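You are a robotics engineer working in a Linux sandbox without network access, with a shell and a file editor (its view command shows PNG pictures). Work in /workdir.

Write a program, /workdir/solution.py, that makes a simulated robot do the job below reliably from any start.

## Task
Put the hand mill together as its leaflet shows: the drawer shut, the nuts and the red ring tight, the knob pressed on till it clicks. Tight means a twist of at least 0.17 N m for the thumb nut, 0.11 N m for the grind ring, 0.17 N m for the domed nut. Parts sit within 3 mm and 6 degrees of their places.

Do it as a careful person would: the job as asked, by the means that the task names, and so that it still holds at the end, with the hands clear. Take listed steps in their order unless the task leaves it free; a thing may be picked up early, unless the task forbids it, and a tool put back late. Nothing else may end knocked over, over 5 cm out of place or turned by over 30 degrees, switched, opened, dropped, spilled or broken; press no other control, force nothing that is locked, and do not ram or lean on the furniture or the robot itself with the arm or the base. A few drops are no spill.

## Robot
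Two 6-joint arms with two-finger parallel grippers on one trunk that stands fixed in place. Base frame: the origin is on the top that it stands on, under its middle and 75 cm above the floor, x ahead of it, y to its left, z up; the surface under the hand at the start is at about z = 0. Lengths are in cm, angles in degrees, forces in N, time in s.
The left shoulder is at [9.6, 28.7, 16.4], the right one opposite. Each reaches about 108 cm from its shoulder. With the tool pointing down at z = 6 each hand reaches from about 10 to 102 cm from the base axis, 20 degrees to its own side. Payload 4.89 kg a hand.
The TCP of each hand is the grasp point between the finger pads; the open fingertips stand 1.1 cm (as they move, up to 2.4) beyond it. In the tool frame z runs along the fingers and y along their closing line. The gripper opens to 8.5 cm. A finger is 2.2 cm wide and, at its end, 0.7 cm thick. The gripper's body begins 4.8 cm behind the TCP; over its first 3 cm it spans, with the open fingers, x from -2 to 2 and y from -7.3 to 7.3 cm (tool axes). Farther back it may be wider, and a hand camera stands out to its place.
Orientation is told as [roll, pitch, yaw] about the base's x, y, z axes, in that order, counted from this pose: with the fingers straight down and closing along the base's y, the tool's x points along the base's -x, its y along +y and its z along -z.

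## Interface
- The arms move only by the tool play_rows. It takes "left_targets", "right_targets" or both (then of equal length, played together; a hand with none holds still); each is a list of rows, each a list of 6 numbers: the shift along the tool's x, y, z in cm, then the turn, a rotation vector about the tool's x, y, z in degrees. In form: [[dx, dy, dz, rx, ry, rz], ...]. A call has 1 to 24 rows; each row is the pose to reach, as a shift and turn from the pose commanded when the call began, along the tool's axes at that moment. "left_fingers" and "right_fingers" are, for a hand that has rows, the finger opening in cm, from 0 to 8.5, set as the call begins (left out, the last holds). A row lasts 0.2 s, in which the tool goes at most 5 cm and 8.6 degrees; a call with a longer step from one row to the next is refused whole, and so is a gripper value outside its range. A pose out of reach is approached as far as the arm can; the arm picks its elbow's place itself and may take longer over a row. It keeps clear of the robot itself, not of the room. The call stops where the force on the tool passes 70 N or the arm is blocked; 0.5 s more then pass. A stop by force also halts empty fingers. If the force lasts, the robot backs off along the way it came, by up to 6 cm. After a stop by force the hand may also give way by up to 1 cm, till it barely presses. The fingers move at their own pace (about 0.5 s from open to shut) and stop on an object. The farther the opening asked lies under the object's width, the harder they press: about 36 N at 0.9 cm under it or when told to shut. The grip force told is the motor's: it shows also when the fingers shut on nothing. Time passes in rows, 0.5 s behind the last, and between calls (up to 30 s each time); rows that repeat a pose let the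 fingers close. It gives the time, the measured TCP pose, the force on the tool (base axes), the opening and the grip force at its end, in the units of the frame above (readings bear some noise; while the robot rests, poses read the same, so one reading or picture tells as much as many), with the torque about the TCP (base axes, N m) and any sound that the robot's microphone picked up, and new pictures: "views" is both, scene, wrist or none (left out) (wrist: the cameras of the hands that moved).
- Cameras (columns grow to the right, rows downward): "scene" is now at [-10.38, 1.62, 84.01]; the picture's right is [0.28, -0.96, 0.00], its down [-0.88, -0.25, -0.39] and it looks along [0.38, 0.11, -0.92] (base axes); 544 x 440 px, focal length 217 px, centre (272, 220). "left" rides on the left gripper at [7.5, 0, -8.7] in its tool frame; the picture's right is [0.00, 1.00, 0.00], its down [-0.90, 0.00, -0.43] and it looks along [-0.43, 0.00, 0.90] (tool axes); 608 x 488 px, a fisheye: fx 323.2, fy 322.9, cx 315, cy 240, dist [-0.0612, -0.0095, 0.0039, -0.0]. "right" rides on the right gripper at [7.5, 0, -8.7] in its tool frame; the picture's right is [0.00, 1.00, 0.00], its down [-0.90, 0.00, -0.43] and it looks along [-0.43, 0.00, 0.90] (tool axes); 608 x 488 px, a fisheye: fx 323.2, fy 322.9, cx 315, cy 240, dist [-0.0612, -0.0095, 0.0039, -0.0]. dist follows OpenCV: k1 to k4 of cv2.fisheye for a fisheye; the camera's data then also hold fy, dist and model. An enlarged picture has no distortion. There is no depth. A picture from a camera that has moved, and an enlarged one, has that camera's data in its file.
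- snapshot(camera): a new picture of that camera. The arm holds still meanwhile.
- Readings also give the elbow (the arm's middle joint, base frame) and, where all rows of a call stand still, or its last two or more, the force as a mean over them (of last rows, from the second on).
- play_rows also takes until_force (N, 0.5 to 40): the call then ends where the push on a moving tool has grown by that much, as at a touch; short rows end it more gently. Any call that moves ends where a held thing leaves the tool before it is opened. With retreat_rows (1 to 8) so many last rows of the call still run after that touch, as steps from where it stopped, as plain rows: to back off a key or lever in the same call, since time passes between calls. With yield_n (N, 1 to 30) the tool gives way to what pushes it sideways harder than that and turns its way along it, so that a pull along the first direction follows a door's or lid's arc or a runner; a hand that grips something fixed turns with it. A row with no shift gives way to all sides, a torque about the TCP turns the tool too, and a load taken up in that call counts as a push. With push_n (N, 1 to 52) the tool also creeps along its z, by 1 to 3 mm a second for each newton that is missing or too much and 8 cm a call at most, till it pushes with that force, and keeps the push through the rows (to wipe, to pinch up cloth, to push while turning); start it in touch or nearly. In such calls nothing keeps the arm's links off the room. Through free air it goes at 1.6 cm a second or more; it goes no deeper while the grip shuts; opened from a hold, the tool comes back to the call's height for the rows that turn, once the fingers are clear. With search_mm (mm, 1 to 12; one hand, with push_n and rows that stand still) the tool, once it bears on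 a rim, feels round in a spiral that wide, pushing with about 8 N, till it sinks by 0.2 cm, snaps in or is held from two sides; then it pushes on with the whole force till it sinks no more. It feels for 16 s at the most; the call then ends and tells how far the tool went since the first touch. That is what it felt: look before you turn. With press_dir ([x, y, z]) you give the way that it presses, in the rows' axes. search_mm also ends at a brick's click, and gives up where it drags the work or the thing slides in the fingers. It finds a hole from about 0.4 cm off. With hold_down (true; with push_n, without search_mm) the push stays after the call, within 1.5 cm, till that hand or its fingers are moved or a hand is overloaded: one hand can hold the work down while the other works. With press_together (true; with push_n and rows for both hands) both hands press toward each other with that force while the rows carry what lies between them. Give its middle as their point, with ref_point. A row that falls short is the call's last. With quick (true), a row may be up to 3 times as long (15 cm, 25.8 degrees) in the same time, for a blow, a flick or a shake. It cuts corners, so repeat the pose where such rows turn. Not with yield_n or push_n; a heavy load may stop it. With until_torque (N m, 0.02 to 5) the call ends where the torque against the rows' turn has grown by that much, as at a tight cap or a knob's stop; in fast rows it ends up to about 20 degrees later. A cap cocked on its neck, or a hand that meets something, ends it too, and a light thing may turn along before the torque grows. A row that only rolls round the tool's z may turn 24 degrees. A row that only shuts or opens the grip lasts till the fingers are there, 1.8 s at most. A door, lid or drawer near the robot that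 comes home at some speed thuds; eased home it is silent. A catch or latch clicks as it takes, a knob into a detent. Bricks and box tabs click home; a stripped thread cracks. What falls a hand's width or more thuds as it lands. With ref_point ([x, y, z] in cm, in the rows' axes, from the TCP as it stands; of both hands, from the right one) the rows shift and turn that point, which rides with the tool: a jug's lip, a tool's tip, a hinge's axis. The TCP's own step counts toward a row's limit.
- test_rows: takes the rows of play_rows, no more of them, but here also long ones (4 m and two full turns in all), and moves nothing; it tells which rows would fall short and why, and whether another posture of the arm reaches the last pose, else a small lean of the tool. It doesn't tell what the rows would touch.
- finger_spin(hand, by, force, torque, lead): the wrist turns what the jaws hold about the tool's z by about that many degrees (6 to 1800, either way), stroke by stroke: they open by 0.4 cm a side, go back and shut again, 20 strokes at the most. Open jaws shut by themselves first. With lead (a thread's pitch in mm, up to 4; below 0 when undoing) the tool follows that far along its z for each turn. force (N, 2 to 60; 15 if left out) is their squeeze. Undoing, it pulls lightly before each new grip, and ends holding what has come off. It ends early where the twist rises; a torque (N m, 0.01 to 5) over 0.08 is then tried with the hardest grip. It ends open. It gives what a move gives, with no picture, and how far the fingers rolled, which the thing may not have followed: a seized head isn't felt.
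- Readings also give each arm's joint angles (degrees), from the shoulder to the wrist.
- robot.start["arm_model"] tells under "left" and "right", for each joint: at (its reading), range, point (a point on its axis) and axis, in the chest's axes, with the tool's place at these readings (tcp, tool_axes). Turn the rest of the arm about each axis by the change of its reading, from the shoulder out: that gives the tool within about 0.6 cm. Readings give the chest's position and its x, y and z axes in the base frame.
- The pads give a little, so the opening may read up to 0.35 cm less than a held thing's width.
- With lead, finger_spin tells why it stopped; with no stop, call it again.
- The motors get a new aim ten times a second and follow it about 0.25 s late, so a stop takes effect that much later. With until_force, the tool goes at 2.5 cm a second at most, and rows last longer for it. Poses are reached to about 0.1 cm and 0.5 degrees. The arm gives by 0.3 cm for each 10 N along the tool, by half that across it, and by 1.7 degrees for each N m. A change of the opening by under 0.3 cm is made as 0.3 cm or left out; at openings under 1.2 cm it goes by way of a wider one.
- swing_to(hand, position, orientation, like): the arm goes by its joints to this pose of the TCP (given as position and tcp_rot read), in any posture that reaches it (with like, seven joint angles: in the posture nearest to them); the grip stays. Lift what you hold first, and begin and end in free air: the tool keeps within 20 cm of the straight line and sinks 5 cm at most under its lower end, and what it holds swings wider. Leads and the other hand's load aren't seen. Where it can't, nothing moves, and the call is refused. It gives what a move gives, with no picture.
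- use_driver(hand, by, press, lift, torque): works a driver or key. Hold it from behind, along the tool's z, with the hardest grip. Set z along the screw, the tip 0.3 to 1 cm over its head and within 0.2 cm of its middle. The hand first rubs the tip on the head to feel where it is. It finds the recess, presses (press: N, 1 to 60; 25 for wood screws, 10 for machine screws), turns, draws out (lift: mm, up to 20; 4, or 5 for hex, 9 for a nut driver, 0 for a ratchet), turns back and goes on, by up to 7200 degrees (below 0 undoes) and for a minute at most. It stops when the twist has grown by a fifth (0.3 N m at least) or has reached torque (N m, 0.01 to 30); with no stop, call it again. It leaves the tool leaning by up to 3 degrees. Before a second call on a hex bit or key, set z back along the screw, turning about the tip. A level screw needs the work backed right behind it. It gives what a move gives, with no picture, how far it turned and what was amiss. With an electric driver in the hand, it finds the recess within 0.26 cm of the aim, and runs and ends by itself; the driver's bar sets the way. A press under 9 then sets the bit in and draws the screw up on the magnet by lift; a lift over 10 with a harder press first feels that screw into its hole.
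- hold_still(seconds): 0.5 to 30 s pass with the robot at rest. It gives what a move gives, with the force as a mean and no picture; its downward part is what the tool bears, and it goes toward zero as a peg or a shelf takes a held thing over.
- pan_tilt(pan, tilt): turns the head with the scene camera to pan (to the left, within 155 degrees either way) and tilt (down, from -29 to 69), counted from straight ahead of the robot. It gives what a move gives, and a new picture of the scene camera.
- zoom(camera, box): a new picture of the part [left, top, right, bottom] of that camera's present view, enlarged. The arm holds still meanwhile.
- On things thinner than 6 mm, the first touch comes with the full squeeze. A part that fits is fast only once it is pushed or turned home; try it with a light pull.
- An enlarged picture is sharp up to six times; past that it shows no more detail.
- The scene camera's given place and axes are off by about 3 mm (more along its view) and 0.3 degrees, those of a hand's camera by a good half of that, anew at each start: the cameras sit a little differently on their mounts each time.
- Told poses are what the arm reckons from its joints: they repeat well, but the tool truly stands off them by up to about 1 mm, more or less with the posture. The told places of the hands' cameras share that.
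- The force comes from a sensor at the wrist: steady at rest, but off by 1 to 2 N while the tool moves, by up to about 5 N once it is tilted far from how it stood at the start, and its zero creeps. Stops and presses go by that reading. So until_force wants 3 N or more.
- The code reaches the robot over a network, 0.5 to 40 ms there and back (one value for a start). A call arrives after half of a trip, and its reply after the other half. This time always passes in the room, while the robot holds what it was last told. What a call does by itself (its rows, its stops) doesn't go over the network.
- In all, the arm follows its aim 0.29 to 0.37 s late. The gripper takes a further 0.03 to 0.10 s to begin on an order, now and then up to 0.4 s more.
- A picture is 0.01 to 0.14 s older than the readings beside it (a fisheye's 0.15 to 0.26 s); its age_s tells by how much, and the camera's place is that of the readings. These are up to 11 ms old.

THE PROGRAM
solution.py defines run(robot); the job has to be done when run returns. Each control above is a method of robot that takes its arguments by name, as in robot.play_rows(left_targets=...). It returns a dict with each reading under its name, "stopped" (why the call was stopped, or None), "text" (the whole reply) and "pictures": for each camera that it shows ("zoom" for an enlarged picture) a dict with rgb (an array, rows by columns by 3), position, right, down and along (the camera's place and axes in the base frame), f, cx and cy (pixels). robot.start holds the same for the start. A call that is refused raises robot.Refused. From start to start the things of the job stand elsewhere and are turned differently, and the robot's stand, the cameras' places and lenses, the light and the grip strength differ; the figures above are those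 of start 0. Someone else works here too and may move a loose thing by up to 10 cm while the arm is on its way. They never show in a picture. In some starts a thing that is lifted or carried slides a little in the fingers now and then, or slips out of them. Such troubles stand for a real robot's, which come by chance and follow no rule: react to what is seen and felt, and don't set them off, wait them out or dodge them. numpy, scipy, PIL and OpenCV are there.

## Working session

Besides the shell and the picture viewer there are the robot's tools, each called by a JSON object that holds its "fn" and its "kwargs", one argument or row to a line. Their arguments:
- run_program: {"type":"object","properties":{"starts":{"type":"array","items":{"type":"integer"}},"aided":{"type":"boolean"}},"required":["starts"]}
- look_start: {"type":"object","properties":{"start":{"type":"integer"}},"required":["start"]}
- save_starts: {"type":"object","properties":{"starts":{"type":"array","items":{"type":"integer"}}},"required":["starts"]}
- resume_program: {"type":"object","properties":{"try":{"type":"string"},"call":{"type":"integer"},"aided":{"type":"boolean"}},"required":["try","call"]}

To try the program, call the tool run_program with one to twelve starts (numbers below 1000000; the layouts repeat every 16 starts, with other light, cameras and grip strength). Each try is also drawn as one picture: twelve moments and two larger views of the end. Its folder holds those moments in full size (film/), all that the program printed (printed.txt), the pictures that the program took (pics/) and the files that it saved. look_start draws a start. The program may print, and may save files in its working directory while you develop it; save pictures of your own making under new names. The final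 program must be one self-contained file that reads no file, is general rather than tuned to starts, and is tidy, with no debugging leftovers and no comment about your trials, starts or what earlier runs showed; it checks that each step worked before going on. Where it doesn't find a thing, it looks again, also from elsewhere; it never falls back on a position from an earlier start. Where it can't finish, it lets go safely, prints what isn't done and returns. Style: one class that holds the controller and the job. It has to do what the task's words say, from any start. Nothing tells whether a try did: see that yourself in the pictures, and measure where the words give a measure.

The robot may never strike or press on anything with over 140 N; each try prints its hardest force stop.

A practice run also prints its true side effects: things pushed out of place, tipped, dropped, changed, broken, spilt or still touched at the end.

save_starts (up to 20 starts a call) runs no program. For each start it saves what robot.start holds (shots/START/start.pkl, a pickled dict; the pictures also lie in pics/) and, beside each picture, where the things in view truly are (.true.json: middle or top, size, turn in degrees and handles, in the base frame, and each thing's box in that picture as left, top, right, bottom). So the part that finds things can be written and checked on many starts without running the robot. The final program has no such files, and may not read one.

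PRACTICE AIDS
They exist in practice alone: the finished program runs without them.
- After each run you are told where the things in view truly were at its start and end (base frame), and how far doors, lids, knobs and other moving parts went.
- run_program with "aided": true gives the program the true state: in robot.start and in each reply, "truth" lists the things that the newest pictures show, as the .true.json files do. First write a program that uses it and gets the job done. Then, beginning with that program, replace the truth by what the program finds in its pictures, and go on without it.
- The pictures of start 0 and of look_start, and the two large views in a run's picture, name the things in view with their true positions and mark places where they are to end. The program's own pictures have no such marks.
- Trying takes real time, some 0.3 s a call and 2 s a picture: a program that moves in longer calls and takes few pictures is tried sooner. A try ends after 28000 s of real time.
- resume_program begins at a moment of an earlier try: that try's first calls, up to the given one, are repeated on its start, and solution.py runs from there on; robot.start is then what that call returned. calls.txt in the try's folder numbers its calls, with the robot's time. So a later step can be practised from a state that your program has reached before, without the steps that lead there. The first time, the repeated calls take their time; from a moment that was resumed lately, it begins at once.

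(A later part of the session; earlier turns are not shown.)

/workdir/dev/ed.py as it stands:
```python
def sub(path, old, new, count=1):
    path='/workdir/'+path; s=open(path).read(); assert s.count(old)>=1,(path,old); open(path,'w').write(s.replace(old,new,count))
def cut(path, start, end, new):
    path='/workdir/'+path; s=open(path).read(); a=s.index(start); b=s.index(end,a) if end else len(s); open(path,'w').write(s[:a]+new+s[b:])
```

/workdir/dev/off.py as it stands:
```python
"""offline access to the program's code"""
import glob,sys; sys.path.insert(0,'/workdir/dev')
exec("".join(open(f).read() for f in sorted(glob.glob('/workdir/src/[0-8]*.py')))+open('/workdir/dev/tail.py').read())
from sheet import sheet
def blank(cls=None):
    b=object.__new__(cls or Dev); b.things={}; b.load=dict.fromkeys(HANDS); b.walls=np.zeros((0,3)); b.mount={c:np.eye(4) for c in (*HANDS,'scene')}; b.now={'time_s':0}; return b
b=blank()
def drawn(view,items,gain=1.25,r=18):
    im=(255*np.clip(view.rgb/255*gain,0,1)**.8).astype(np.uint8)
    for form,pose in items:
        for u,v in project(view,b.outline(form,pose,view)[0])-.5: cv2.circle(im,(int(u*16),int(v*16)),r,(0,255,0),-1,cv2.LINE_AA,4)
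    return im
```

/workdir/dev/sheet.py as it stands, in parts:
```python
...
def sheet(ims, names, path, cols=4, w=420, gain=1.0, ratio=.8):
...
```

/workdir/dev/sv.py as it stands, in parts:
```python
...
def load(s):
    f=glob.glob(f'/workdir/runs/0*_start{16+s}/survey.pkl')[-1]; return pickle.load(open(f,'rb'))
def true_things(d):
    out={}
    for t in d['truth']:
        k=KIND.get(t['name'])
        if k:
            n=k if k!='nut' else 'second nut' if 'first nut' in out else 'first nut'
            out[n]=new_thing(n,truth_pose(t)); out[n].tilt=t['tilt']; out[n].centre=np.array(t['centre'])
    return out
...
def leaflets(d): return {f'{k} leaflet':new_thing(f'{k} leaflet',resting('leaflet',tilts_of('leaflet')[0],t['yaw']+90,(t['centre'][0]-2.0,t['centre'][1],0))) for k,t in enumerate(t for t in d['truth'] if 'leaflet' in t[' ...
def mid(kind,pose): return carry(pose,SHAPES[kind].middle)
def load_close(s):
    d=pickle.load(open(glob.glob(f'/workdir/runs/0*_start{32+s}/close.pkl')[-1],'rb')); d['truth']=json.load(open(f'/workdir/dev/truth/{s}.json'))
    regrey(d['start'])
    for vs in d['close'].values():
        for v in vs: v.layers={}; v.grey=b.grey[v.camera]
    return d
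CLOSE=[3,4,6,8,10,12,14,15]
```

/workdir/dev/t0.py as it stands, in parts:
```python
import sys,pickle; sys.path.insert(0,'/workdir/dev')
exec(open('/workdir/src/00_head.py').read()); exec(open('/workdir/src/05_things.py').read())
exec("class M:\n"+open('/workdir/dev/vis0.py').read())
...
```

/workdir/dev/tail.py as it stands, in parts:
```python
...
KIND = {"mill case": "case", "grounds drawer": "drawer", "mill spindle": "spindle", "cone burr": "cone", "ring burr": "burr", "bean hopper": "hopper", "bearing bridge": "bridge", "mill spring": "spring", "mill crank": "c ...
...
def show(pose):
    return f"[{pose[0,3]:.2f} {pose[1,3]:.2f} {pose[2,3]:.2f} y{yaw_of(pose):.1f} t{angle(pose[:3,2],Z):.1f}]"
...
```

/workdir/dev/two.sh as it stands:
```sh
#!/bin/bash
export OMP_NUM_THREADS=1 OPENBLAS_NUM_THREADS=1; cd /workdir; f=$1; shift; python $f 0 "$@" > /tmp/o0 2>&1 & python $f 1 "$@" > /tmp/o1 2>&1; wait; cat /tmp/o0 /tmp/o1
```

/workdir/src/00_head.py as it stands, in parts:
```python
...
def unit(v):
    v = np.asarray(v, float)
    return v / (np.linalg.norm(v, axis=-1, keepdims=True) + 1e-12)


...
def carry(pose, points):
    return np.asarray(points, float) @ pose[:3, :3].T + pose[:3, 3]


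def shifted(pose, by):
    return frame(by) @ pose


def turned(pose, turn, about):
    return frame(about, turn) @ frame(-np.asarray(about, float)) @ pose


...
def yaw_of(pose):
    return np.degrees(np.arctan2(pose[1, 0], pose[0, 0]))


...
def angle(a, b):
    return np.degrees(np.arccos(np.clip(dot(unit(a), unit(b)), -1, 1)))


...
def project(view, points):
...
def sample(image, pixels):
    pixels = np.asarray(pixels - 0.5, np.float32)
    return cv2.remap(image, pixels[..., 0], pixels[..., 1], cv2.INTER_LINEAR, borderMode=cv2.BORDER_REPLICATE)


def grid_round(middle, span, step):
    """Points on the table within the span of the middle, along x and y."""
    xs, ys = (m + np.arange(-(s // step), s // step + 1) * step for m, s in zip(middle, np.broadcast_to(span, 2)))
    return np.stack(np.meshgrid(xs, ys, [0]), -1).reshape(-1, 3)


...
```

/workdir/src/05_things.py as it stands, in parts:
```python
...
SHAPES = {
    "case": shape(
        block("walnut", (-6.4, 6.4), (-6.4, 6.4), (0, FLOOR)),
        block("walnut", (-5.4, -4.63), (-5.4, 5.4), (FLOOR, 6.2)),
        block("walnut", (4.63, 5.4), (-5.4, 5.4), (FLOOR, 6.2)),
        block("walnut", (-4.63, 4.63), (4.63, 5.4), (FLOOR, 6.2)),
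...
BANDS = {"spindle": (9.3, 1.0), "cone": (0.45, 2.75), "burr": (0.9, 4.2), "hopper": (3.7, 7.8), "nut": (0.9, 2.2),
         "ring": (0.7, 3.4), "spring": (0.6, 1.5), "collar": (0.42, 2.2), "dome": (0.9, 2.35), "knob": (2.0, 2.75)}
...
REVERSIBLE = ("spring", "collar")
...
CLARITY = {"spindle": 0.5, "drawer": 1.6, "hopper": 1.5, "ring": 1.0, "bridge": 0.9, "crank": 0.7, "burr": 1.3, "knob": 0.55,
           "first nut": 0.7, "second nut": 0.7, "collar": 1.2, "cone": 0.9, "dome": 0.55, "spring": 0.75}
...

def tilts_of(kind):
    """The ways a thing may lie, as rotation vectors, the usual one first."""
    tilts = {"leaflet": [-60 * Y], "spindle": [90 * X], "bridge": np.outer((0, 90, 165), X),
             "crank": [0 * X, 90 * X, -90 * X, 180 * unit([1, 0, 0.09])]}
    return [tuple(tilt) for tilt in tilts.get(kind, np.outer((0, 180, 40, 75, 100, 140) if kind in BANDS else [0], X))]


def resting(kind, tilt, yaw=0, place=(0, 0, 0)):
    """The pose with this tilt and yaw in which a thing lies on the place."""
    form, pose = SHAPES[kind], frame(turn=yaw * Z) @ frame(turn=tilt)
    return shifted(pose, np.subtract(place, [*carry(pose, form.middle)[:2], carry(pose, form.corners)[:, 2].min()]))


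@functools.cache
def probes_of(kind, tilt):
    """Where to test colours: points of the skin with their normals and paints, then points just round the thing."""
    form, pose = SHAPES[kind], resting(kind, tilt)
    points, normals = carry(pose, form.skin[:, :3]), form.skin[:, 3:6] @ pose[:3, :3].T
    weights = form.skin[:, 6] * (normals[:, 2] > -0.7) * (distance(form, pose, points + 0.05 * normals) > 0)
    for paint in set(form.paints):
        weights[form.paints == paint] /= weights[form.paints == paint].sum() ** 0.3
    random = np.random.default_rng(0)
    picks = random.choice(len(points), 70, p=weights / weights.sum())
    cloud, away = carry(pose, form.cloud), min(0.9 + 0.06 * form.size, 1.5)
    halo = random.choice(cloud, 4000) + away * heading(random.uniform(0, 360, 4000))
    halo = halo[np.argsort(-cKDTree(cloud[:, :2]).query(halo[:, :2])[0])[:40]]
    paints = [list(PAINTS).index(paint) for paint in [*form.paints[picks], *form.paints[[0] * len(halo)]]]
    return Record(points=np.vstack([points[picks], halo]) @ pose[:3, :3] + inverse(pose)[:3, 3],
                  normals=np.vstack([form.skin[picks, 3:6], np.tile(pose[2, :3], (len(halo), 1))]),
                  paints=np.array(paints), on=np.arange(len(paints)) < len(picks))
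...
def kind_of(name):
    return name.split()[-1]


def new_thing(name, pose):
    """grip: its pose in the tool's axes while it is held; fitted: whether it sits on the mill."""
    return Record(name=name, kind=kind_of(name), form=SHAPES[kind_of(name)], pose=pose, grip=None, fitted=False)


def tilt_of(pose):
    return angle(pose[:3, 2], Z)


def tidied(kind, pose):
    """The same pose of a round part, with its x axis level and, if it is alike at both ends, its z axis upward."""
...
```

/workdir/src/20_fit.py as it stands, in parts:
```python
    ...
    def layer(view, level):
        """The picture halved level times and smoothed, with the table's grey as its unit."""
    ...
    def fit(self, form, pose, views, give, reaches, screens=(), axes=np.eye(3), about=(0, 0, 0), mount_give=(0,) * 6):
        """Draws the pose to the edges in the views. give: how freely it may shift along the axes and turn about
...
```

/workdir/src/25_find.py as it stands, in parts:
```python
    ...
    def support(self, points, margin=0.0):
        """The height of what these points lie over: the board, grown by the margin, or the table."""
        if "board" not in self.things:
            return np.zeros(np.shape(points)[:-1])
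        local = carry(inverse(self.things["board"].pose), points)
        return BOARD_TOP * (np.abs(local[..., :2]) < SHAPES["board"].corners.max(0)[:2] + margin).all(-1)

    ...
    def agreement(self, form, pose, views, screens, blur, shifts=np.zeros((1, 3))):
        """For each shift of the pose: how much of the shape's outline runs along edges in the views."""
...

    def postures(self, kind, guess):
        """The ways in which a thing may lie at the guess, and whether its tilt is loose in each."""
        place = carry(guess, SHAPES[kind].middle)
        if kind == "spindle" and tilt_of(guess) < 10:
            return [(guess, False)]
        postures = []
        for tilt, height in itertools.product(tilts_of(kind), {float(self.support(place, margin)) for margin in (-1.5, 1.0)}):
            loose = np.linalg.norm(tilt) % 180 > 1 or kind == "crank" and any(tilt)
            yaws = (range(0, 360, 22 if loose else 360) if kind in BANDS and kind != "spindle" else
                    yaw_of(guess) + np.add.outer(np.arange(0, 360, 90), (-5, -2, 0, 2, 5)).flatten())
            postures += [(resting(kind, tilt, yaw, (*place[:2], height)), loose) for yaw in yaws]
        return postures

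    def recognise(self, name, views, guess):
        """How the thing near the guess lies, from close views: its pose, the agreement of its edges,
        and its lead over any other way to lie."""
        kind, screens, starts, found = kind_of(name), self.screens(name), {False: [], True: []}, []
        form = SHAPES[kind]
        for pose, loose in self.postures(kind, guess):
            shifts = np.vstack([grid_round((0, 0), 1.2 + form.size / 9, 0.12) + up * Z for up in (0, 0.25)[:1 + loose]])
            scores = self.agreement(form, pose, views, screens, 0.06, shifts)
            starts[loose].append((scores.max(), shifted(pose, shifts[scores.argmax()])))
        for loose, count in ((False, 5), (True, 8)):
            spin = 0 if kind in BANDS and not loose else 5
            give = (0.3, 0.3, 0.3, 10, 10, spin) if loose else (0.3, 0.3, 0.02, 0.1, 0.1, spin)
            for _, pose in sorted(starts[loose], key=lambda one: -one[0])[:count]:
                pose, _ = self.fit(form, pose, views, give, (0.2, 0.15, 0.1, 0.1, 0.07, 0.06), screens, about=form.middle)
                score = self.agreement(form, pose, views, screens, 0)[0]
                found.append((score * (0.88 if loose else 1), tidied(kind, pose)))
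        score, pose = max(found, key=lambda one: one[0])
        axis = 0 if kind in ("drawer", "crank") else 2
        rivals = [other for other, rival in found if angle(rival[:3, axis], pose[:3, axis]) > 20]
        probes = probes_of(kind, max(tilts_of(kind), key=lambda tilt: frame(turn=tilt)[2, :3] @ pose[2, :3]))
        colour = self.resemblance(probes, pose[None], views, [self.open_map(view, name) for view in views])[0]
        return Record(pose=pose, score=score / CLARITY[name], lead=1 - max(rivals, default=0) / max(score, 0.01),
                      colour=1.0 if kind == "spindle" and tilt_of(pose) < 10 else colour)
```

```bash
cd /workdir
cat > dev/t21.py <<'EOF'
exec(open('/workdir/dev/off.py').read())
ims=[];labs=[]
for f in sorted(glob.glob('/workdir/runs/036_start11/dbg/*judge_dome.pkl')):
    d=pickle.load(open(f,'rb')); t=[t for t in d['truth'] if t['name']=='domed nut']
    if not t or t[0]['tilt']<80 or np.linalg.norm(carry(d['guess'],SHAPES['dome'].middle)[:2]-t[0]['centre'][:2])>2: continue
    t=t[0]; b.things={n:new_thing(n,p) for n,p in d['things'].items()}; views=d['views']; form=SHAPES['dome']; best=[]
    for yaw in range(0,360,10):
        p=resting('dome',90*X,yaw,(*t['centre'][:2],0)); sh=grid_round((0,0),.3,.06); sc=b.agreement(form,p,views,[],.03,sh); best.append((sc.max(),yaw,shifted(p,sh[sc.argmax()])))
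    s,yaw,p=max(best,key=lambda x:x[0]); p2,share=b.fit(form,p,views,(.3,.3,.3,10,10,5),(.1,.07,.06),[],about=form.middle)
    print(os.path.basename(f),t['centre'],yaw,f"{s/.55:.2f} fitted {b.agreement(form,p2,views,[],0)[0]/.55:.2f}",show(p2),f"found {d['found'].score:.2f}",show(d['found'].pose), carry(d['guess'],form.middle))
    if len(ims)<12:
        for v in views[:2]: ims.append(drawn(v,[(form,p2)])); labs.append(os.path.basename(f))
sheet(ims,labs,'/workdir/pics/a.png',cols=4,w=375,ratio=1)
EOF
python dev/t21.py
```

```text
237_judge_dome.pkl [39.0, -3.9, 1.2] 270 0.88 fitted 1.00 [39.97 -3.89 1.20 y-90.3 t89.8] found 0.49 [39.54 -3.55 0.35 y-12.0 t35.4] [38.95 -3.44  1.22]
241_judge_dome.pkl [39.0, -3.9, 1.2] 270 0.88 fitted 0.98 [39.98 -3.90 1.13 y-89.5 t89.1] found 0.30 [38.91 -3.12 1.77 y-3.1 t132.0] [38.81 -3.1   0.85]
245_judge_dome.pkl [39.0, -3.9, 1.2] 270 0.91 fitted 1.34 [39.96 -3.89 1.25 y-90.7 t89.8] found 0.49 [39.36 -3.99 -0.00 y-13.4 t0.0] [40.09 -3.93  0.85]
254_judge_dome.pkl [39.0, -3.9, 1.2] 270 0.45 fitted 0.50 [39.95 -3.91 1.16 y-90.3 t89.2] found 0.32 [39.32 -4.13 1.70 y-30.8 t180.0] [38.72 -3.67  0.85]
258_judge_dome.pkl [39.0, -3.9, 1.2] 270 0.93 fitted 1.26 [39.96 -3.89 1.25 y-90.4 t89.3] found 0.48 [39.37 -4.00 -0.00 y-160.0 t0.0] [39.32 -3.72  0.85]
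271_judge_dome.pkl [39.0, -3.9, 1.2] 270 0.85 fitted 1.15 [39.83 -3.95 1.21 y-88.8 t89.9] found 0.45 [39.50 -4.44 0.51 y-151.4 t38.4] [39.09 -3.63  0.85]
287_judge_dome.pkl [39.0, -3.9, 1.2] 270 0.80 fitted 1.15 [39.96 -3.86 1.19 y-87.5 t88.3] found 0.47 [39.96 -3.67 0.44 y-69.7 t42.9] [38.78 -3.14  0.85]
291_judge_dome.pkl [39.0, -3.9, 1.2] 270 0.60 fitted 0.86 [39.82 -3.98 1.09 y-89.2 t87.9] found 0.32 [39.23 -3.98 1.70 y-18.8 t180.0] [39.92 -3.98  0.85]
300_judge_dome.pkl [39.0, -3.9, 1.2] 270 0.91 fitted 1.20 [39.80 -3.95 1.18 y-89.1 t88.4] found 0.40 [39.10 -3.11 0.43 y23.5 t41.3] [38.97 -3.44  0.85]
307_judge_dome.pkl [39.0, -3.9, 1.2] 270 0.89 fitted 1.17 [39.81 -3.93 1.17 y-88.9 t88.5] found 0.41 [39.21 -4.37 0.39 y172.3 t43.8] [39.31 -3.72  0.85]
317_judge_dome.pkl [39.0, -3.9, 1.2] 270 0.93 fitted 1.15 [39.83 -3.93 1.17 y-89.2 t89.7] found 0.41 [39.24 -4.36 0.39 y175.0 t44.8] [39.78 -3.72  0.85]
327_judge_dome.pkl [39.0, -3.9, 1.2] 270 0.89 fitted 1.06 [39.96 -3.88 1.20 y-90.6 t89.1] found 0.29 [38.71 -4.04 0.47 y107.1 t40.9] [38.44 -3.19  0.85]
340_judge_dome.pkl [39.0, -3.9, 1.2] 270 1.11 fitted 1.27 [39.83 -3.97 1.16 y-89.8 t89.0] found 0.37 [39.21 -3.77 0.00 y20.0 t0.0] [38.74 -3.52  0.85]
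343_judge_dome.pkl [39.0, -3.9, 1.2] 270 0.89 fitted 1.11 [39.83 -3.96 1.19 y-89.5 t89.9] found 0.46 [39.22 -3.81 -0.00 y33.1 t0.0] [39.93 -4.23  0.85]
360_judge_dome.pkl [39.0, -3.9, 1.2] 270 1.04 fitted 1.14 [39.81 -3.95 1.16 y-88.5 t89.7] found 0.43 [39.44 -4.29 0.42 y-114.0 t46.6] [39.3  -3.6   0.85]
376_judge_dome.pkl [39.0, -3.9, 1.2] 270 0.82 fitted 1.06 [39.96 -3.88 1.17 y-87.9 t88.2] found 0.48 [39.28 -4.16 1.70 y-86.4 t180.0] [38.81 -3.14  0.85]
380_judge_dome.pkl [39.0, -3.9, 1.2] 270 0.70 fitted 0.87 [39.82 -3.96 1.11 y-89.4 t88.0] found 0.34 [39.16 -3.63 0.35 y-39.0 t31.0] [39.91 -4.06  0.85]
386_judge_dome.pkl [39.0, -3.9, 1.2] 270 1.10 fitted 1.26 [39.83 -3.95 1.16 y-89.6 t89.0] found 0.41 [39.20 -3.77 0.00 y67.4 t0.0] [38.88 -3.48  0.85]
396_judge_dome.pkl [39.0, -3.9, 1.2] 270 0.91 fitted 1.19 [39.80 -3.96 1.19 y-89.0 t88.1] found 0.44 [39.09 -3.12 0.45 y23.7 t41.1] [39.4  -3.69  0.85]
406_judge_dome.pkl [39.0, -3.9, 1.2] 270 0.89 fitted 1.04 [39.82 -3.93 1.16 y-88.7 t89.8] found 0.35 [38.63 -4.45 0.54 y154.7 t39.3] [39.83 -3.7   0.85]
419_judge_dome.pkl [39.0, -3.9, 1.2] 270 0.70 fitted 0.98 [39.97 -3.87 1.14 y-89.2 t88.8] found 0.20 [38.80 -4.69 1.01 y175.4 t75.5] [39.12 -2.71  0.85]
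423_judge_dome.pkl [39.0, -3.9, 1.2] 270 0.80 fitted 1.19 [39.95 -3.88 1.25 y-90.2 t89.9] found 0.47 [39.08 -3.58 0.32 y28.4 t37.9] [40.08 -4.06  0.85]
442_judge_dome.pkl [39.0, -3.9, 1.2] 270 0.83 fitted 1.06 [39.80 -3.94 1.15 y-88.8 t87.9] found 0.56 [39.61 -3.97 0.74 y-96.1 t44.0] [39.43 -3.64  0.85]
449_judge_dome.pkl [39.0, -3.9, 1.2] 270 0.94 fitted 1.13 [39.84 -3.94 1.16 y-88.9 t90.0] found 0.43 [39.31 -3.65 -0.00 y-110.0 t0.0] [39.77 -3.72  0.85]
```

View /workdir/pics/a.png

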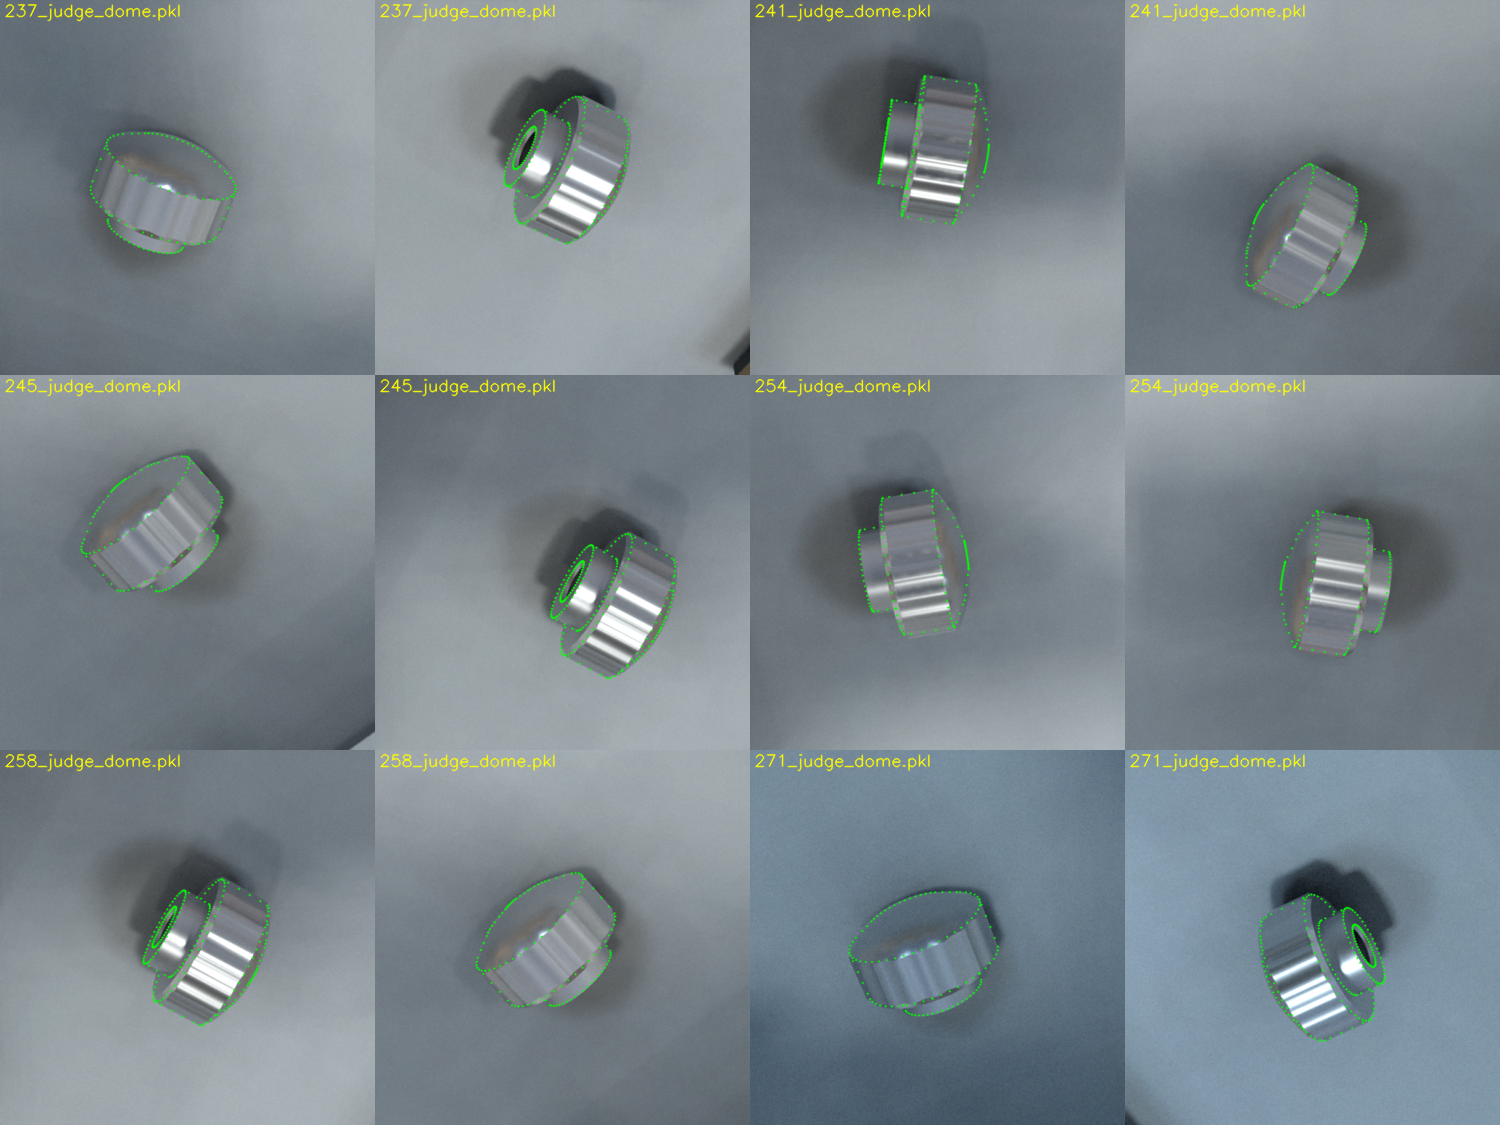

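```bash
cd /workdir; ls runs/03[0-7]*/ | head -60; ls dev; python - <<'EOF'
import pickle
exec(open('dev/off.py').read())
d=pickle.load(open('runs/030_start46/close.pkl','rb')); print(type(d), list(d)[:20] if isinstance(d,dict) else len(d))
k=list(d)[0]; print(k, type(d[k]), d[k] if not isinstance(d[k],(list,tuple)) else [type(x) for x in d[k]])
EOF
grep -l "close.pkl" dev/*.py
```

```text
runs/030_start35/:
calls.txt
close.pkl
dbg
film
film.png
pics
printed.txt
solution.py

runs/030_start36/:
calls.txt
close.pkl
dbg
film
film.png
pics
printed.txt
solution.py

runs/030_start38/:
calls.txt
close.pkl
dbg
film
film.png
pics
printed.txt
solution.py

runs/030_start40/:
calls.txt
close.pkl
dbg
film
film.png
pics
printed.txt
solution.py

runs/030_start42/:
calls.txt
close.pkl
dbg
film
film.png
pics
printed.txt
solution.py

runs/030_start44/:
calls.txt
close.pkl
dbg
film
film.png
pics
printed.txt
solution.py

__pycache__
build.sh
common.py
dbg.py
dims.py
e1.py
e10.py
e2.py
e3.py
e4.py
e5.py
e6.py
e7.py
e8.py
e9.py
ed.py
exp.py
lib.py
log.sh
map.py
mock.py
mount0.pkl
off.py
sheet.py
sv.py
t0.py
t1.py
t10.py
t11.py
t12.py
t13.py
t14.py
t15.py
t16.py
t17.py
t18.py
t19.py
t2.py
t20.py
t21.py
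t3.py
t4.py
t5.py
t6.py
t7.py
t8.py
t9.py
tail.py
truth
two.sh
vis0.py
<class 'dict'> ['start', 'layout', 'close', 'mount']
start <class 'list'> [<class 'types.SimpleNamespace'>, <class 'types.SimpleNamespace'>, <class 'types.SimpleNamespace'>]
dev/e6.py
dev/sv.py
```

```bash
cd /workdir; cat dev/sv.py; cat dev/t15.py | head -40; ls runs/*/dbg/*judge*.pkl | cut -d/ -f2 | sort | uniq -c; du -sh runs; df -h /workdir | tail -1
```

```text
exec(open('/workdir/dev/off.py').read())
def load(s):
    f=glob.glob(f'/workdir/runs/0*_start{16+s}/survey.pkl')[-1]; return pickle.load(open(f,'rb'))
def true_things(d):
    out={}
    for t in d['truth']:
        k=KIND.get(t['name'])
        if k:
            n=k if k!='nut' else 'second nut' if 'first nut' in out else 'first nut'
            out[n]=new_thing(n,truth_pose(t)); out[n].tilt=t['tilt']; out[n].centre=np.array(t['centre'])
    return out
LAY=[s for s in range(16) if glob.glob(f'/workdir/runs/0*_start{16+s}/survey.pkl')]
def rect(v,P): return sample(v.rgb,project(v,P))
def regrey(views):
    b.grey={c:np.full(3,105.) for c in b.mount}
    for v in views: v.layers={}; v.grey=b.table_colour(v)
def leaflets(d): return {f'{k} leaflet':new_thing(f'{k} leaflet',resting('leaflet',tilts_of('leaflet')[0],t['yaw']+90,(t['centre'][0]-2.0,t['centre'][1],0))) for k,t in enumerate(t for t in d['truth'] if 'leaflet' in t['name'])}
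def mid(kind,pose): return carry(pose,SHAPES[kind].middle)
def load_close(s):
    d=pickle.load(open(glob.glob(f'/workdir/runs/0*_start{32+s}/close.pkl')[-1],'rb')); d['truth']=json.load(open(f'/workdir/dev/truth/{s}.json'))
    regrey(d['start'])
    for vs in d['close'].values():
        for v in vs: v.layers={}; v.grey=b.grey[v.camera]
    return d
CLOSE=[3,4,6,8,10,12,14,15]
exec(open('/workdir/dev/sv.py').read())
Q=(.2,.15); rng=np.random.default_rng(1); ims=[];names=[]
for s in CLOSE[int(sys.argv[1])::2]:
    d=load_close(s); T=true_things(d); b.things={**leaflets(d),**T}; out=[f"L{s}"]; t0=time.time()
    for n,V in d['close'].items():
        if n in('spindle',): continue
        k=T[n].kind; g=shifted(turned(T[n].pose,rng.normal(0,2)*Z,T[n].centre),rng.normal(0,.4,3)*[1,1,0])
        F=b.recognise(n,k,V,g); f=F[0]; tl=lambda f:angle(f.pose[:3,2],Z)
        lv=[x for x in F if not x.loose]; ls=[x for x in F if x.loose and gap(x.pose,f.pose)[0]>-1 and angle(x.pose[:3,2],(lv[0] if T[n].tilt%180<3 else f).pose[:3,2])>15]
        e=np.linalg.norm(mid(k,(lv[0] if T[n].tilt%180<3 else f).pose)[:2]-T[n].centre[:2])
        out.append(f"{n[:3]}{'' if T[n].tilt<3 else '<%d>'%T[n].tilt}:{'U' if tl(lv[0])<90 else 'I'}{lv[0].score*100:.0f}/{max([x.score for x in lv[1:] if gap(x.pose,lv[0].pose)[1]>20 and (k!='bridge' or abs(gap(x.pose,lv[0].pose)[1]-180)>20)],default=0)*100:.0f}"+(f"/{ls[0].score*100:.0f}" if ls else "")+(f"[{f.score*100:.0f}@{tl(f):.0f}]" if T[n].tilt%180>3 or tl(f)%180>8 and tl(f)<172 else "")+(f" e{e:.2f}" if e>.2 else ""))
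        if T[n].tilt>3: ims+=[drawn(v,[(T[n].form,f.pose)]) for v in V]; names+=[f"{s}{n}"]*2
    print(*out,f"{time.time()-t0:.0f}s",flush=True)
sheet(ims,names,f'/workdir/pics/a{sys.argv[1]}.png',cols=5,w=360,ratio=1)
     21 031_start0
     56 031_start14
     18 035_start0
     89 036_start11
     15 036_start12
     22 036_start8
3.9G	runs
/dev/vda        252G  5.6G   76G   7% /
```

```bash
cd /workdir; cat > dev/rec.py <<'EOF'
"""dev/two.sh dev/rec.py [kinds] : recognition over all saved close views"""
exec(open('/workdir/dev/sv.py').read())
def cases():
    rng=np.random.default_rng(1)
    for s in CLOSE:
        d=load_close(s); T=true_things(d)
        for n,V in d['close'].items():
            if n!='spindle': yield f"L{s}",n,V,shifted(turned(T[n].pose,rng.normal(0,2)*Z,T[n].centre),rng.normal(0,.4,3)*[1,1,0]),{**leaflets(d),**T},T[n].centre,T[n].tilt
    for f in sorted(glob.glob('/workdir/runs/0*/dbg/*judge*.pkl')):
        if int(f.split('/')[3][:3])<FROM: continue
        d=pickle.load(open(f,'rb')); k=kind_of(d['name']); g=mid(k,d['guess'])
        if not d.get('truth'): continue
        T=sorted([t for t in d['truth'] if KIND.get(t['name'])==k],key=lambda t:np.linalg.norm(t['centre']-g))
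        ok=T and np.linalg.norm((T[0]['centre']-g)[:2])<2.2
        yield f.split('/')[3][:3]+'.'+f.split('/')[3][9:]+'.'+f.split('/')[5][:3],d['name'],d['views'],d['guess'],{n:new_thing(n,p) for n,p in d['things'].items()},np.array(T[0]['centre']) if ok else None,T[0]['tilt'] if ok else None
FROM=int(os.environ.get('FROM',0)); b.say=lambda *a:None
if __name__=='__main__':
  rows={}; t0=time.time(); count=0
  for i,(tag,n,V,g,things,c,tilt) in enumerate(x for x in cases() if not sys.argv[2:] or kind_of(x[1]) in sys.argv[2:]):
    if i%2!=int(sys.argv[1]) or c is None and i%6>1: continue
    b.things=things; k=kind_of(n); f=b.recognise(n,V,g); count+=1; t=tilt_of(f.pose)
    if c is None: rows.setdefault(k+' junk',[]).append(f"{f.score:.2f}/{f.colour:.2f}"); continue
    if k in REVERSIBLE: tilt=min(tilt,180-tilt)
    bad=abs(t-tilt)>6 or np.linalg.norm((mid(k,f.pose)-c)[:2])>.35
    if bad or f.score<.7 or f.lead<.12 or f.colour<.12: print('BAD' if bad else 'weak',tag,n,f"tilt {t:.0f}/{tilt} score {f.score:.2f} lead {f.lead:.2f} col {f.colour:.2f}",mid(k,f.pose)-c)
    rows.setdefault(k,[]).append((f.score,f.lead))
  for k,r in rows.items(): print(k,*(r if 'junk' in k else [len(r),'score',np.percentile(np.array(r)[:,0],[0,50]),'lead',np.percentile(np.array(r)[:,1],[0,50])]))
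  print(f"{(time.time()-t0)/count:.1f}s each")
EOF
python - <<'EOF'
import sys; sys.path.insert(0,'/workdir/dev')
from ed import *
cut('src/05_things.py','def tilts_of(kind):','def resting(','''@functools.cache
def tilts_of(kind):
    """The ways a thing may lie, as rotation vectors, the usual one first. A round part may lie on any side
    of its outline, or lean on something."""
    if kind in BANDS and kind != "spindle":
        corners = SHAPES[kind].corners
        outline = ConvexHull(corners[np.abs(corners[:, 1]) < 1e-6][:, [0, 2]])
        sides = {round(angle(-row[:2], (0, 1))) for row in outline.equations} - {0, 180}
        leans = [tilt for tilt in (20, 40, 62, 140) if all(abs(tilt - side) > 9 for side in sides)]
        return [(tilt, 0, 0) for tilt in (0, 180, *sides, *leans) if tilt <= 90 or kind not in REVERSIBLE]
    tilts = {"leaflet": [-60 * Y], "spindle": [90 * X], "bridge": np.outer((0, 90, 165), X),
             "crank": [0 * X, 90 * X, -90 * X, 180 * unit([1, 0, 0.09])]}
    return [tuple(tilt) for tilt in tilts.get(kind, [0 * X])]


''')
sub('src/25_find.py','range(0, 360, 22 if loose else 360)','range(0, 360, 12 if loose else 360)')
EOF
python -c "
exec(open('/workdir/dev/off.py').read())
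for k in BANDS: print(k,[t[0] for t in tilts_of(k)])"; time dev/two.sh dev/rec.py dome
```

```text
spindle [np.float64(90.0)]
cone [0, 180, 115, 95, 20, 40, 62, 140]
burr [0, 180, 90, 20, 40, 62, 140]
hopper [0, 180, 66, 90, 20, 40, 140]
nut [0, 180, 49, 90, 20, 62, 140]
ring [0, 180, 90, 20, 40, 62, 140]
spring [0, 90, 20, 40, 62]
collar [0, 90, 20, 40, 62]
dome [0, 180, 90, 163, 45, 151, 20, 62, 140]
knob [0, 180, 88, 162, 74, 143, 20, 40, 62]
Traceback (most recent call last):
  File "/workdir/dev/rec.py", line 19, in <module>
    for i,(tag,n,V,g,things,c,tilt) in enumerate(x for x in cases() if not sys.argv[2:] or kind_of(x[1]) in sys.argv[2:]):
                                       ~~~~~~~~~^^^^^^^^^^^^^^^^^^^^^^^^^^^^^^^^^^^^^^^^^^^^^^^^^^^^^^^^^^^^^^^^^^^^^^^^^
  File "/workdir/dev/rec.py", line 19, in <genexpr>
    for i,(tag,n,V,g,things,c,tilt) in enumerate(x for x in cases() if not sys.argv[2:] or kind_of(x[1]) in sys.argv[2:]):
                                                            ~~~~~^^
  File "/workdir/dev/rec.py", line 8, in cases
    if n!='spindle': yield f"L{s}",n,V,shifted(turned(T[n].pose,rng.normal(0,2)*Z,T[n].centre),rng.normal(0,.4,3)*[1,1,0]),{**leaflets(d),**T},T[n].centre,T[n].tilt
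                                                      ~^^^
KeyError: 'nut1'
Traceback (most recent call last):
  File "/workdir/dev/rec.py", line 19, in <module>
    for i,(tag,n,V,g,things,c,tilt) in enumerate(x for x in cases() if not sys.argv[2:] or kind_of(x[1]) in sys.argv[2:]):
                                       ~~~~~~~~~^^^^^^^^^^^^^^^^^^^^^^^^^^^^^^^^^^^^^^^^^^^^^^^^^^^^^^^^^^^^^^^^^^^^^^^^^
  File "/workdir/dev/rec.py", line 19, in <genexpr>
    for i,(tag,n,V,g,things,c,tilt) in enumerate(x for x in cases() if not sys.argv[2:] or kind_of(x[1]) in sys.argv[2:]):
                                                            ~~~~~^^
  File "/workdir/dev/rec.py", line 8, in cases
    if n!='spindle': yield f"L{s}",n,V,shifted(turned(T[n].pose,rng.normal(0,2)*Z,T[n].centre),rng.normal(0,.4,3)*[1,1,0]),{**leaflets(d),**T},T[n].centre,T[n].tilt
                                                      ~^^^
KeyError: 'nut1'
real	0m0.706s
user	0m1.097s
sys	0m0.247s
```

```bash
cd /workdir; python - <<'EOF'
import sys; sys.path.insert(0,'/workdir/dev')
from ed import *
sub('dev/rec.py',"            if n!='spindle'","            n={'nut1':'first nut','nut2':'second nut'}.get(n,n)\n            if n!='spindle'")
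sub('dev/rec.py',"        if not d.get('truth'): continue","        if not d.get('truth') or d['name'] not in CLARITY: continue")
sub('dev/rec.py',"; k=kind_of(d['name']); g=mid(k,d['guess'])\n        if not d.get('truth') or d['name'] not in CLARITY: continue","\n        if not d.get('truth') or d['name'] not in CLARITY: continue\n        k=kind_of(d['name']); g=mid(k,d['guess'])")
sub('dev/rec.py',"{n:new_thing(n,p) for n,p in d['things'].items()}","{n:new_thing(n,p) for n,p in d['things'].items() if kind_of(n) in SHAPES}")
EOF
time dev/two.sh dev/rec.py dome
```

```text
weak L6 dome tilt 0/0 score 1.05 lead 0.11 col 0.27 [ 0.07  0.03 -0.05]
BAD 036.11.077 dome tilt 180/0 score 0.72 lead 0.04 col 0.29 [-0.07 -0.01 -0.05]
BAD 036.11.245 dome tilt 19/90 score 0.53 lead 0.12 col 0.36 [ 0.38 -0.25 -0.21]
BAD 036.11.291 dome tilt 162/90 score 0.38 lead 0.05 col 0.34 [ 0.05  0.04 -0.24]
BAD 036.11.376 dome tilt 180/90 score 0.48 lead 0.11 col 0.23 [ 0.28 -0.26 -0.35]
BAD 036.11.423 dome tilt 20/90 score 0.53 lead 0.09 col 0.36 [ 0.39 -0.28 -0.16]
dome 21 score [0.38 0.95] lead [0.04 0.5 ]
dome junk 0.61/0.08 0.20/-0.06 -0.03/-0.01 0.27/0.35 0.29/-0.05 0.17/-0.09 0.24/-0.05 0.02/-0.00 0.37/-0.00 -0.03/0.00 0.51/0.02
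2.6s each
weak L4 dome tilt 0/0 score 1.09 lead 0.06 col 0.31 [-0.09 -0.08 -0.06]
weak L8 dome tilt 0/0 score 1.08 lead 0.09 col 0.24 [ 0.02 -0.07 -0.05]
weak 035.0.068 dome tilt 0/0 score 0.78 lead 0.12 col 0.25 [-0.06  0.04 -0.05]
BAD 036.11.241 dome tilt 165/90 score 0.29 lead 0.54 col 0.28 [ 0.07 -0.2  -0.48]
BAD 036.11.254 dome tilt 157/90 score 0.37 lead 0.14 col 0.31 [ 0.21 -0.23 -0.24]
BAD 036.11.380 dome tilt 164/90 score 0.36 lead 0.07 col 0.37 [ 0.11  0.07 -0.26]
BAD 036.11.406 dome tilt 17/90 score 0.46 lead 0.11 col 0.34 [ 0.28  0.21 -0.2 ]
BAD 036.11.419 dome tilt 165/90 score 0.28 lead 0.42 col 0.29 [ 0.07 -0.19 -0.48]
dome 18 score [0.28 1.  ] lead [0.06 0.32]
dome junk 0.32/-0.03 0.38/0.53 0.29/0.13 0.23/-0.07 -0.08/-0.01 0.33/-0.00 0.42/-0.00 0.34/0.35 0.33/-0.00 0.08/-0.05 0.35/0.00 0.30/-0.01 0.22/-0.07 0.58/0.20
2.4s each
real	1m24.277s
user	2m38.564s
sys	0m1.179s
```

```bash
cd /workdir; python - <<'EOF'
import sys; sys.path.insert(0,'/workdir/dev')
from ed import *
cut('src/25_find.py','    def postures(self, kind, guess):','        score, pose = max(found, key=lambda one: one[0])','''    def postures(self, kind, guess):
        """The ways in which a thing may lie at the guess, in groups of one tilt, and whether that tilt is loose."""
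        place = carry(guess, SHAPES[kind].middle)
        if kind == "spindle" and tilt_of(guess) < 10:
            yield [guess], False
            return
        for tilt, height in itertools.product(tilts_of(kind), {float(self.support(place, margin)) for margin in (-1.5, 1.0)}):
            loose = np.linalg.norm(tilt) % 180 > 1 or kind == "crank" and any(tilt)
            yaws = (range(0, 360, 12 if loose else 360) if kind in BANDS and kind != "spindle" else
                    yaw_of(guess) + np.add.outer(np.arange(0, 360, 90), (-5, -2, 0, 2, 5)).flatten())
            yield [resting(kind, tilt, yaw, (*place[:2], height)) for yaw in yaws], loose

    def recognise(self, name, views, guess):
        """How the thing near the guess lies, from close views: its pose, the agreement of its edges,
        and its lead over any other way to lie."""
        kind, screens, found = kind_of(name), self.screens(name), []
        form = SHAPES[kind]
        for poses, loose in self.postures(kind, guess):
            shifts = np.vstack([grid_round((0, 0), 1.2 + form.size / 9, 0.1) + up * Z for up in (0, 0.2)[:1 + loose]])
            scores = np.array([self.agreement(form, pose, views, screens, BLUR, shifts) for pose in poses])
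            spin = 0 if kind in BANDS and not loose else 5
            give = (0.3, 0.3, 0.3, 10, 10, spin) if loose else (0.3, 0.3, 0.02, 0.1, 0.1, spin)
            for k in np.argsort(-scores.max(1))[:TOP]:
                pose, _ = self.fit(form, shifted(poses[k], shifts[scores[k].argmax()]), views, give,
                                   REACH, screens, about=form.middle)
                score = self.agreement(form, pose, views, screens, 0)[0]
                found.append((score * (1 if tilt_of(pose) < 5 and not loose else 0.88), tidied(kind, pose)))
''')
sub('dev/rec.py',"FROM=int","BLUR=float(os.environ.get('BLUR',.04)); TOP=int(os.environ.get('TOP',3)); REACH=eval(os.environ.get('REACH','(0.15, 0.1, 0.1, 0.07, 0.06)'))\nFROM=int")
EOF
time dev/two.sh dev/rec.py dome
```

```text
BAD 036.11.077 dome tilt 159/0 score 0.69 lead 0.07 col 0.27 [-0.18 -0.02  0.23]
dome 21 score [0.69 0.98] lead [0.07 0.44]
dome junk 0.60/0.09 0.10/-0.12 -0.05/-0.04 0.27/0.35 0.30/-0.04 0.08/-0.15 0.27/-0.08 0.01/-0.00 0.58/0.00 -0.03/-0.06 0.46/0.00
3.4s each
BAD 036.11.254 dome tilt 154/90 score 0.34 lead 0.12 col 0.28 [ 0.42 -0.24 -0.22]
dome 18 score [0.34 1.01] lead [0.12 0.46]
dome junk 1.05/-0.02 0.43/0.53 0.21/0.13 0.24/-0.07 0.00/-0.00 0.34/-0.00 0.41/-0.00 0.29/0.45 0.32/-0.00 0.03/-0.03 0.30/0.03 0.18/-0.00 0.26/-0.05 0.35/-0.10
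3.1s each
real	1m49.772s
user	3m27.493s
sys	0m1.190s
```

```bash
cd /workdir; cat > dev/t22.py <<'EOF'
__name__='x'; exec(open('/workdir/dev/rec.py').read())
ims=[];labs=[]
for tag,n,V,g,things,c,tilt in cases():
    k=kind_of(n)
    if c is None or k not in('dome','knob') or not(tilt>100 or tag=='036.11.077' or k=='knob' and tilt>50): continue
    b.things=things; f=b.recognise(n,V,g)
    print(tag,n,tilt,round(tilt_of(f.pose)),[(round(angle(-f.pose[:3,2],v.pose[:3,3]-f.pose[:3,3])),round(float(sample(b.layer(v,0),project(v,f.pose[None,None,:3,3])).mean()),2)) for v in V])
    for v in V[:2]: ims.append(drawn(v,[(SHAPES[k],f.pose)],r=10)); labs.append(tag)
sheet(ims[:12],labs,'/workdir/pics/a.png',cols=4,w=375,ratio=1)
EOF
python dev/t22.py
```

```text
L4 knob 74 78 [(122, 0.23), (93, 0.28)]
L10 knob 74 78 [(109, 0.35), (85, 0.44)]
L14 dome 180 177 [(10, 0.52), (33, 0.22)]
031.14.194 dome 180 180 [(22, 0.29), (36, 0.26)]
036.11.077 dome 0 159 [(5, 1.57), (44, 0.73)]
```

View /workdir/pics/a.png

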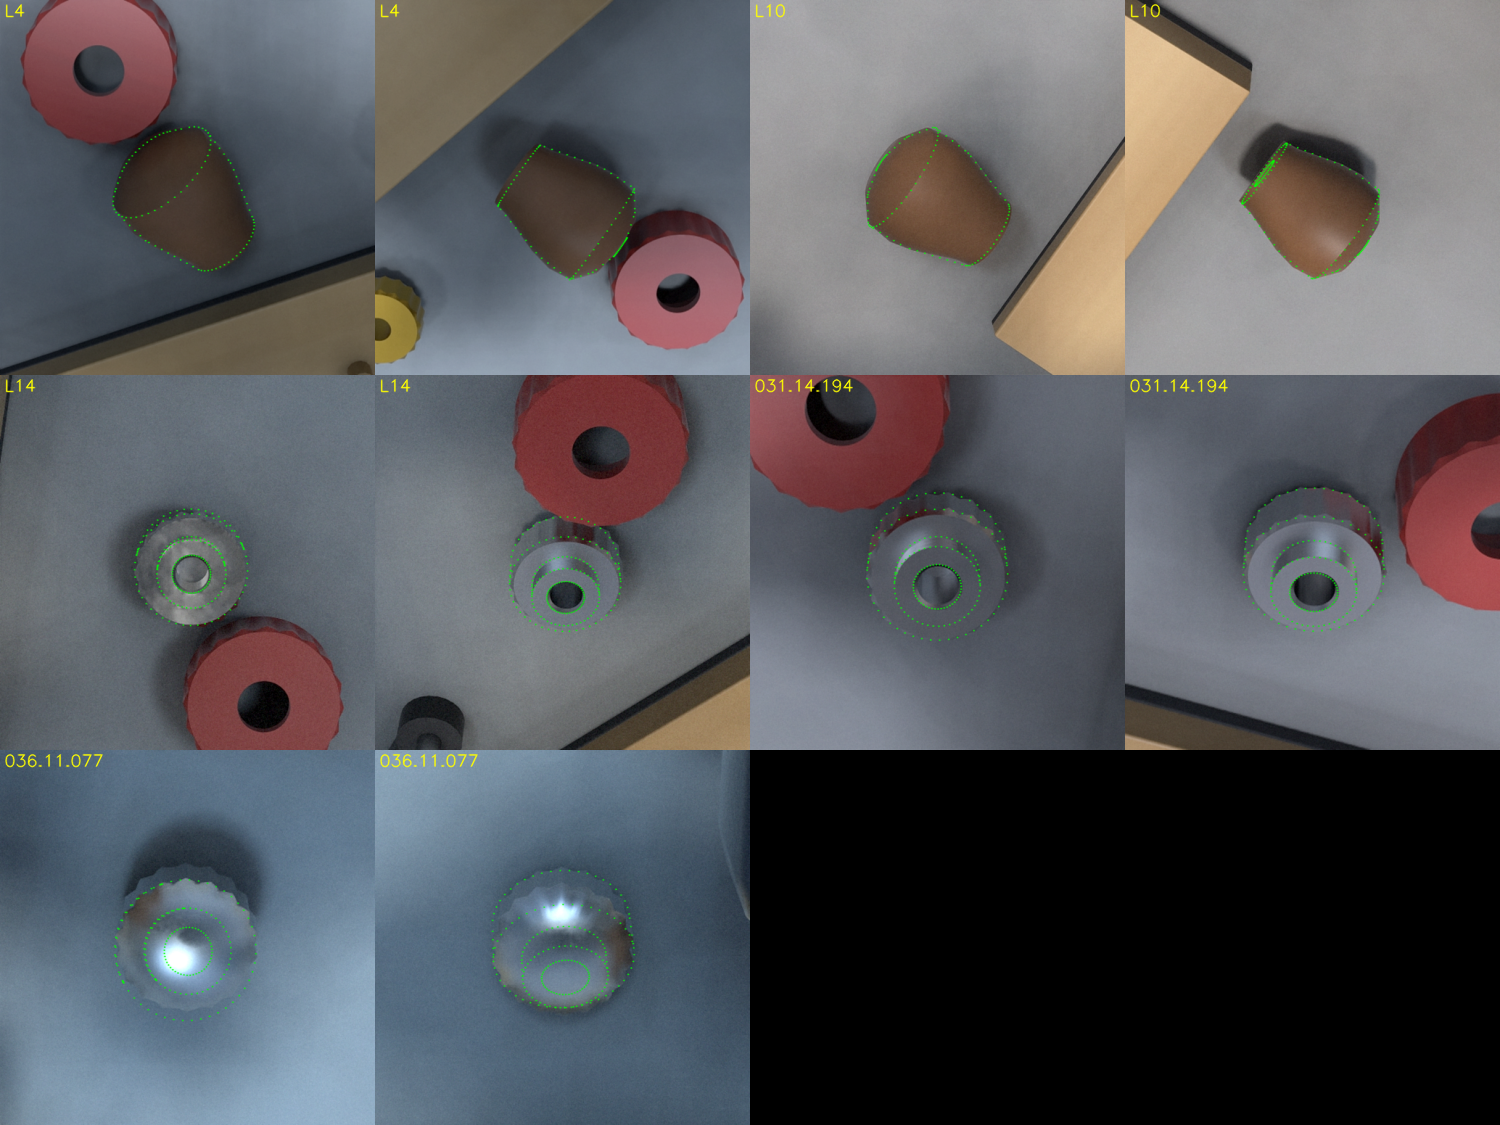

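```bash
cd /workdir; python - <<'EOF'
import sys; sys.path.insert(0,'/workdir/dev')
from ed import *
sub('src/25_find.py','''                score = self.agreement(form, pose, views, screens, 0)[0]
                found.append((score * (1 if tilt_of(pose) < 5 and not loose else 0.88), tidied(kind, pose)))
''','''                score = self.agreement(form, pose, views, screens, 0)[0] * (0.88 if loose or tilt_of(pose) > 5 else 1)
                if kind in ("dome", "knob") and any(self.lacks_bore(pose, view) for view in views):
                    score *= 0.6
                found.append((score, tidied(kind, pose)))
''')
sub('src/25_find.py','''    def recognise(self''','''    def lacks_bore(self, pose, view):
        """Whether the view is bright where it should look into the dark bore in a part's underside."""
        slant = angle(-pose[:3, 2], view.pose[:3, 3] - pose[:3, 3])
        return 20 < slant < 60 and sample(self.layer(view, 0), project(view, pose[None, None, :3, 3])).mean() > 0.6

    def recognise(self''')
sub('src/25_find.py','BLUR','0.04'); sub('src/25_find.py','[:TOP]','[:3]'); sub('src/25_find.py','REACH','(0.15, 0.1, 0.1, 0.07, 0.06)')
EOF
time dev/two.sh dev/rec.py
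```

```text
weak L4 cone tilt 0/0 score 1.07 lead 0.63 col 0.11 [-0.07 -0.1  -0.02]
weak L6 cone tilt 0/0 score 1.15 lead 0.52 col 0.09 [ 0.05 -0.01 -0.01]
Traceback (most recent call last):
  File "/workdir/dev/rec.py", line 24, in <module>
    b.things=things; k=kind_of(n); f=b.recognise(n,V,g); count+=1; t=tilt_of(f.pose)
                                     ~~~~~~~~~~~^^^^^^^
  File "<string>", line 1126, in recognise
KeyError: 'case'
Traceback (most recent call last):
  File "/workdir/dev/rec.py", line 24, in <module>
    b.things=things; k=kind_of(n); f=b.recognise(n,V,g); count+=1; t=tilt_of(f.pose)
                                     ~~~~~~~~~~~^^^^^^^
  File "<string>", line 1126, in recognise
KeyError: 'case'
real	0m44.279s
user	1m0.873s
sys	0m1.801s
```

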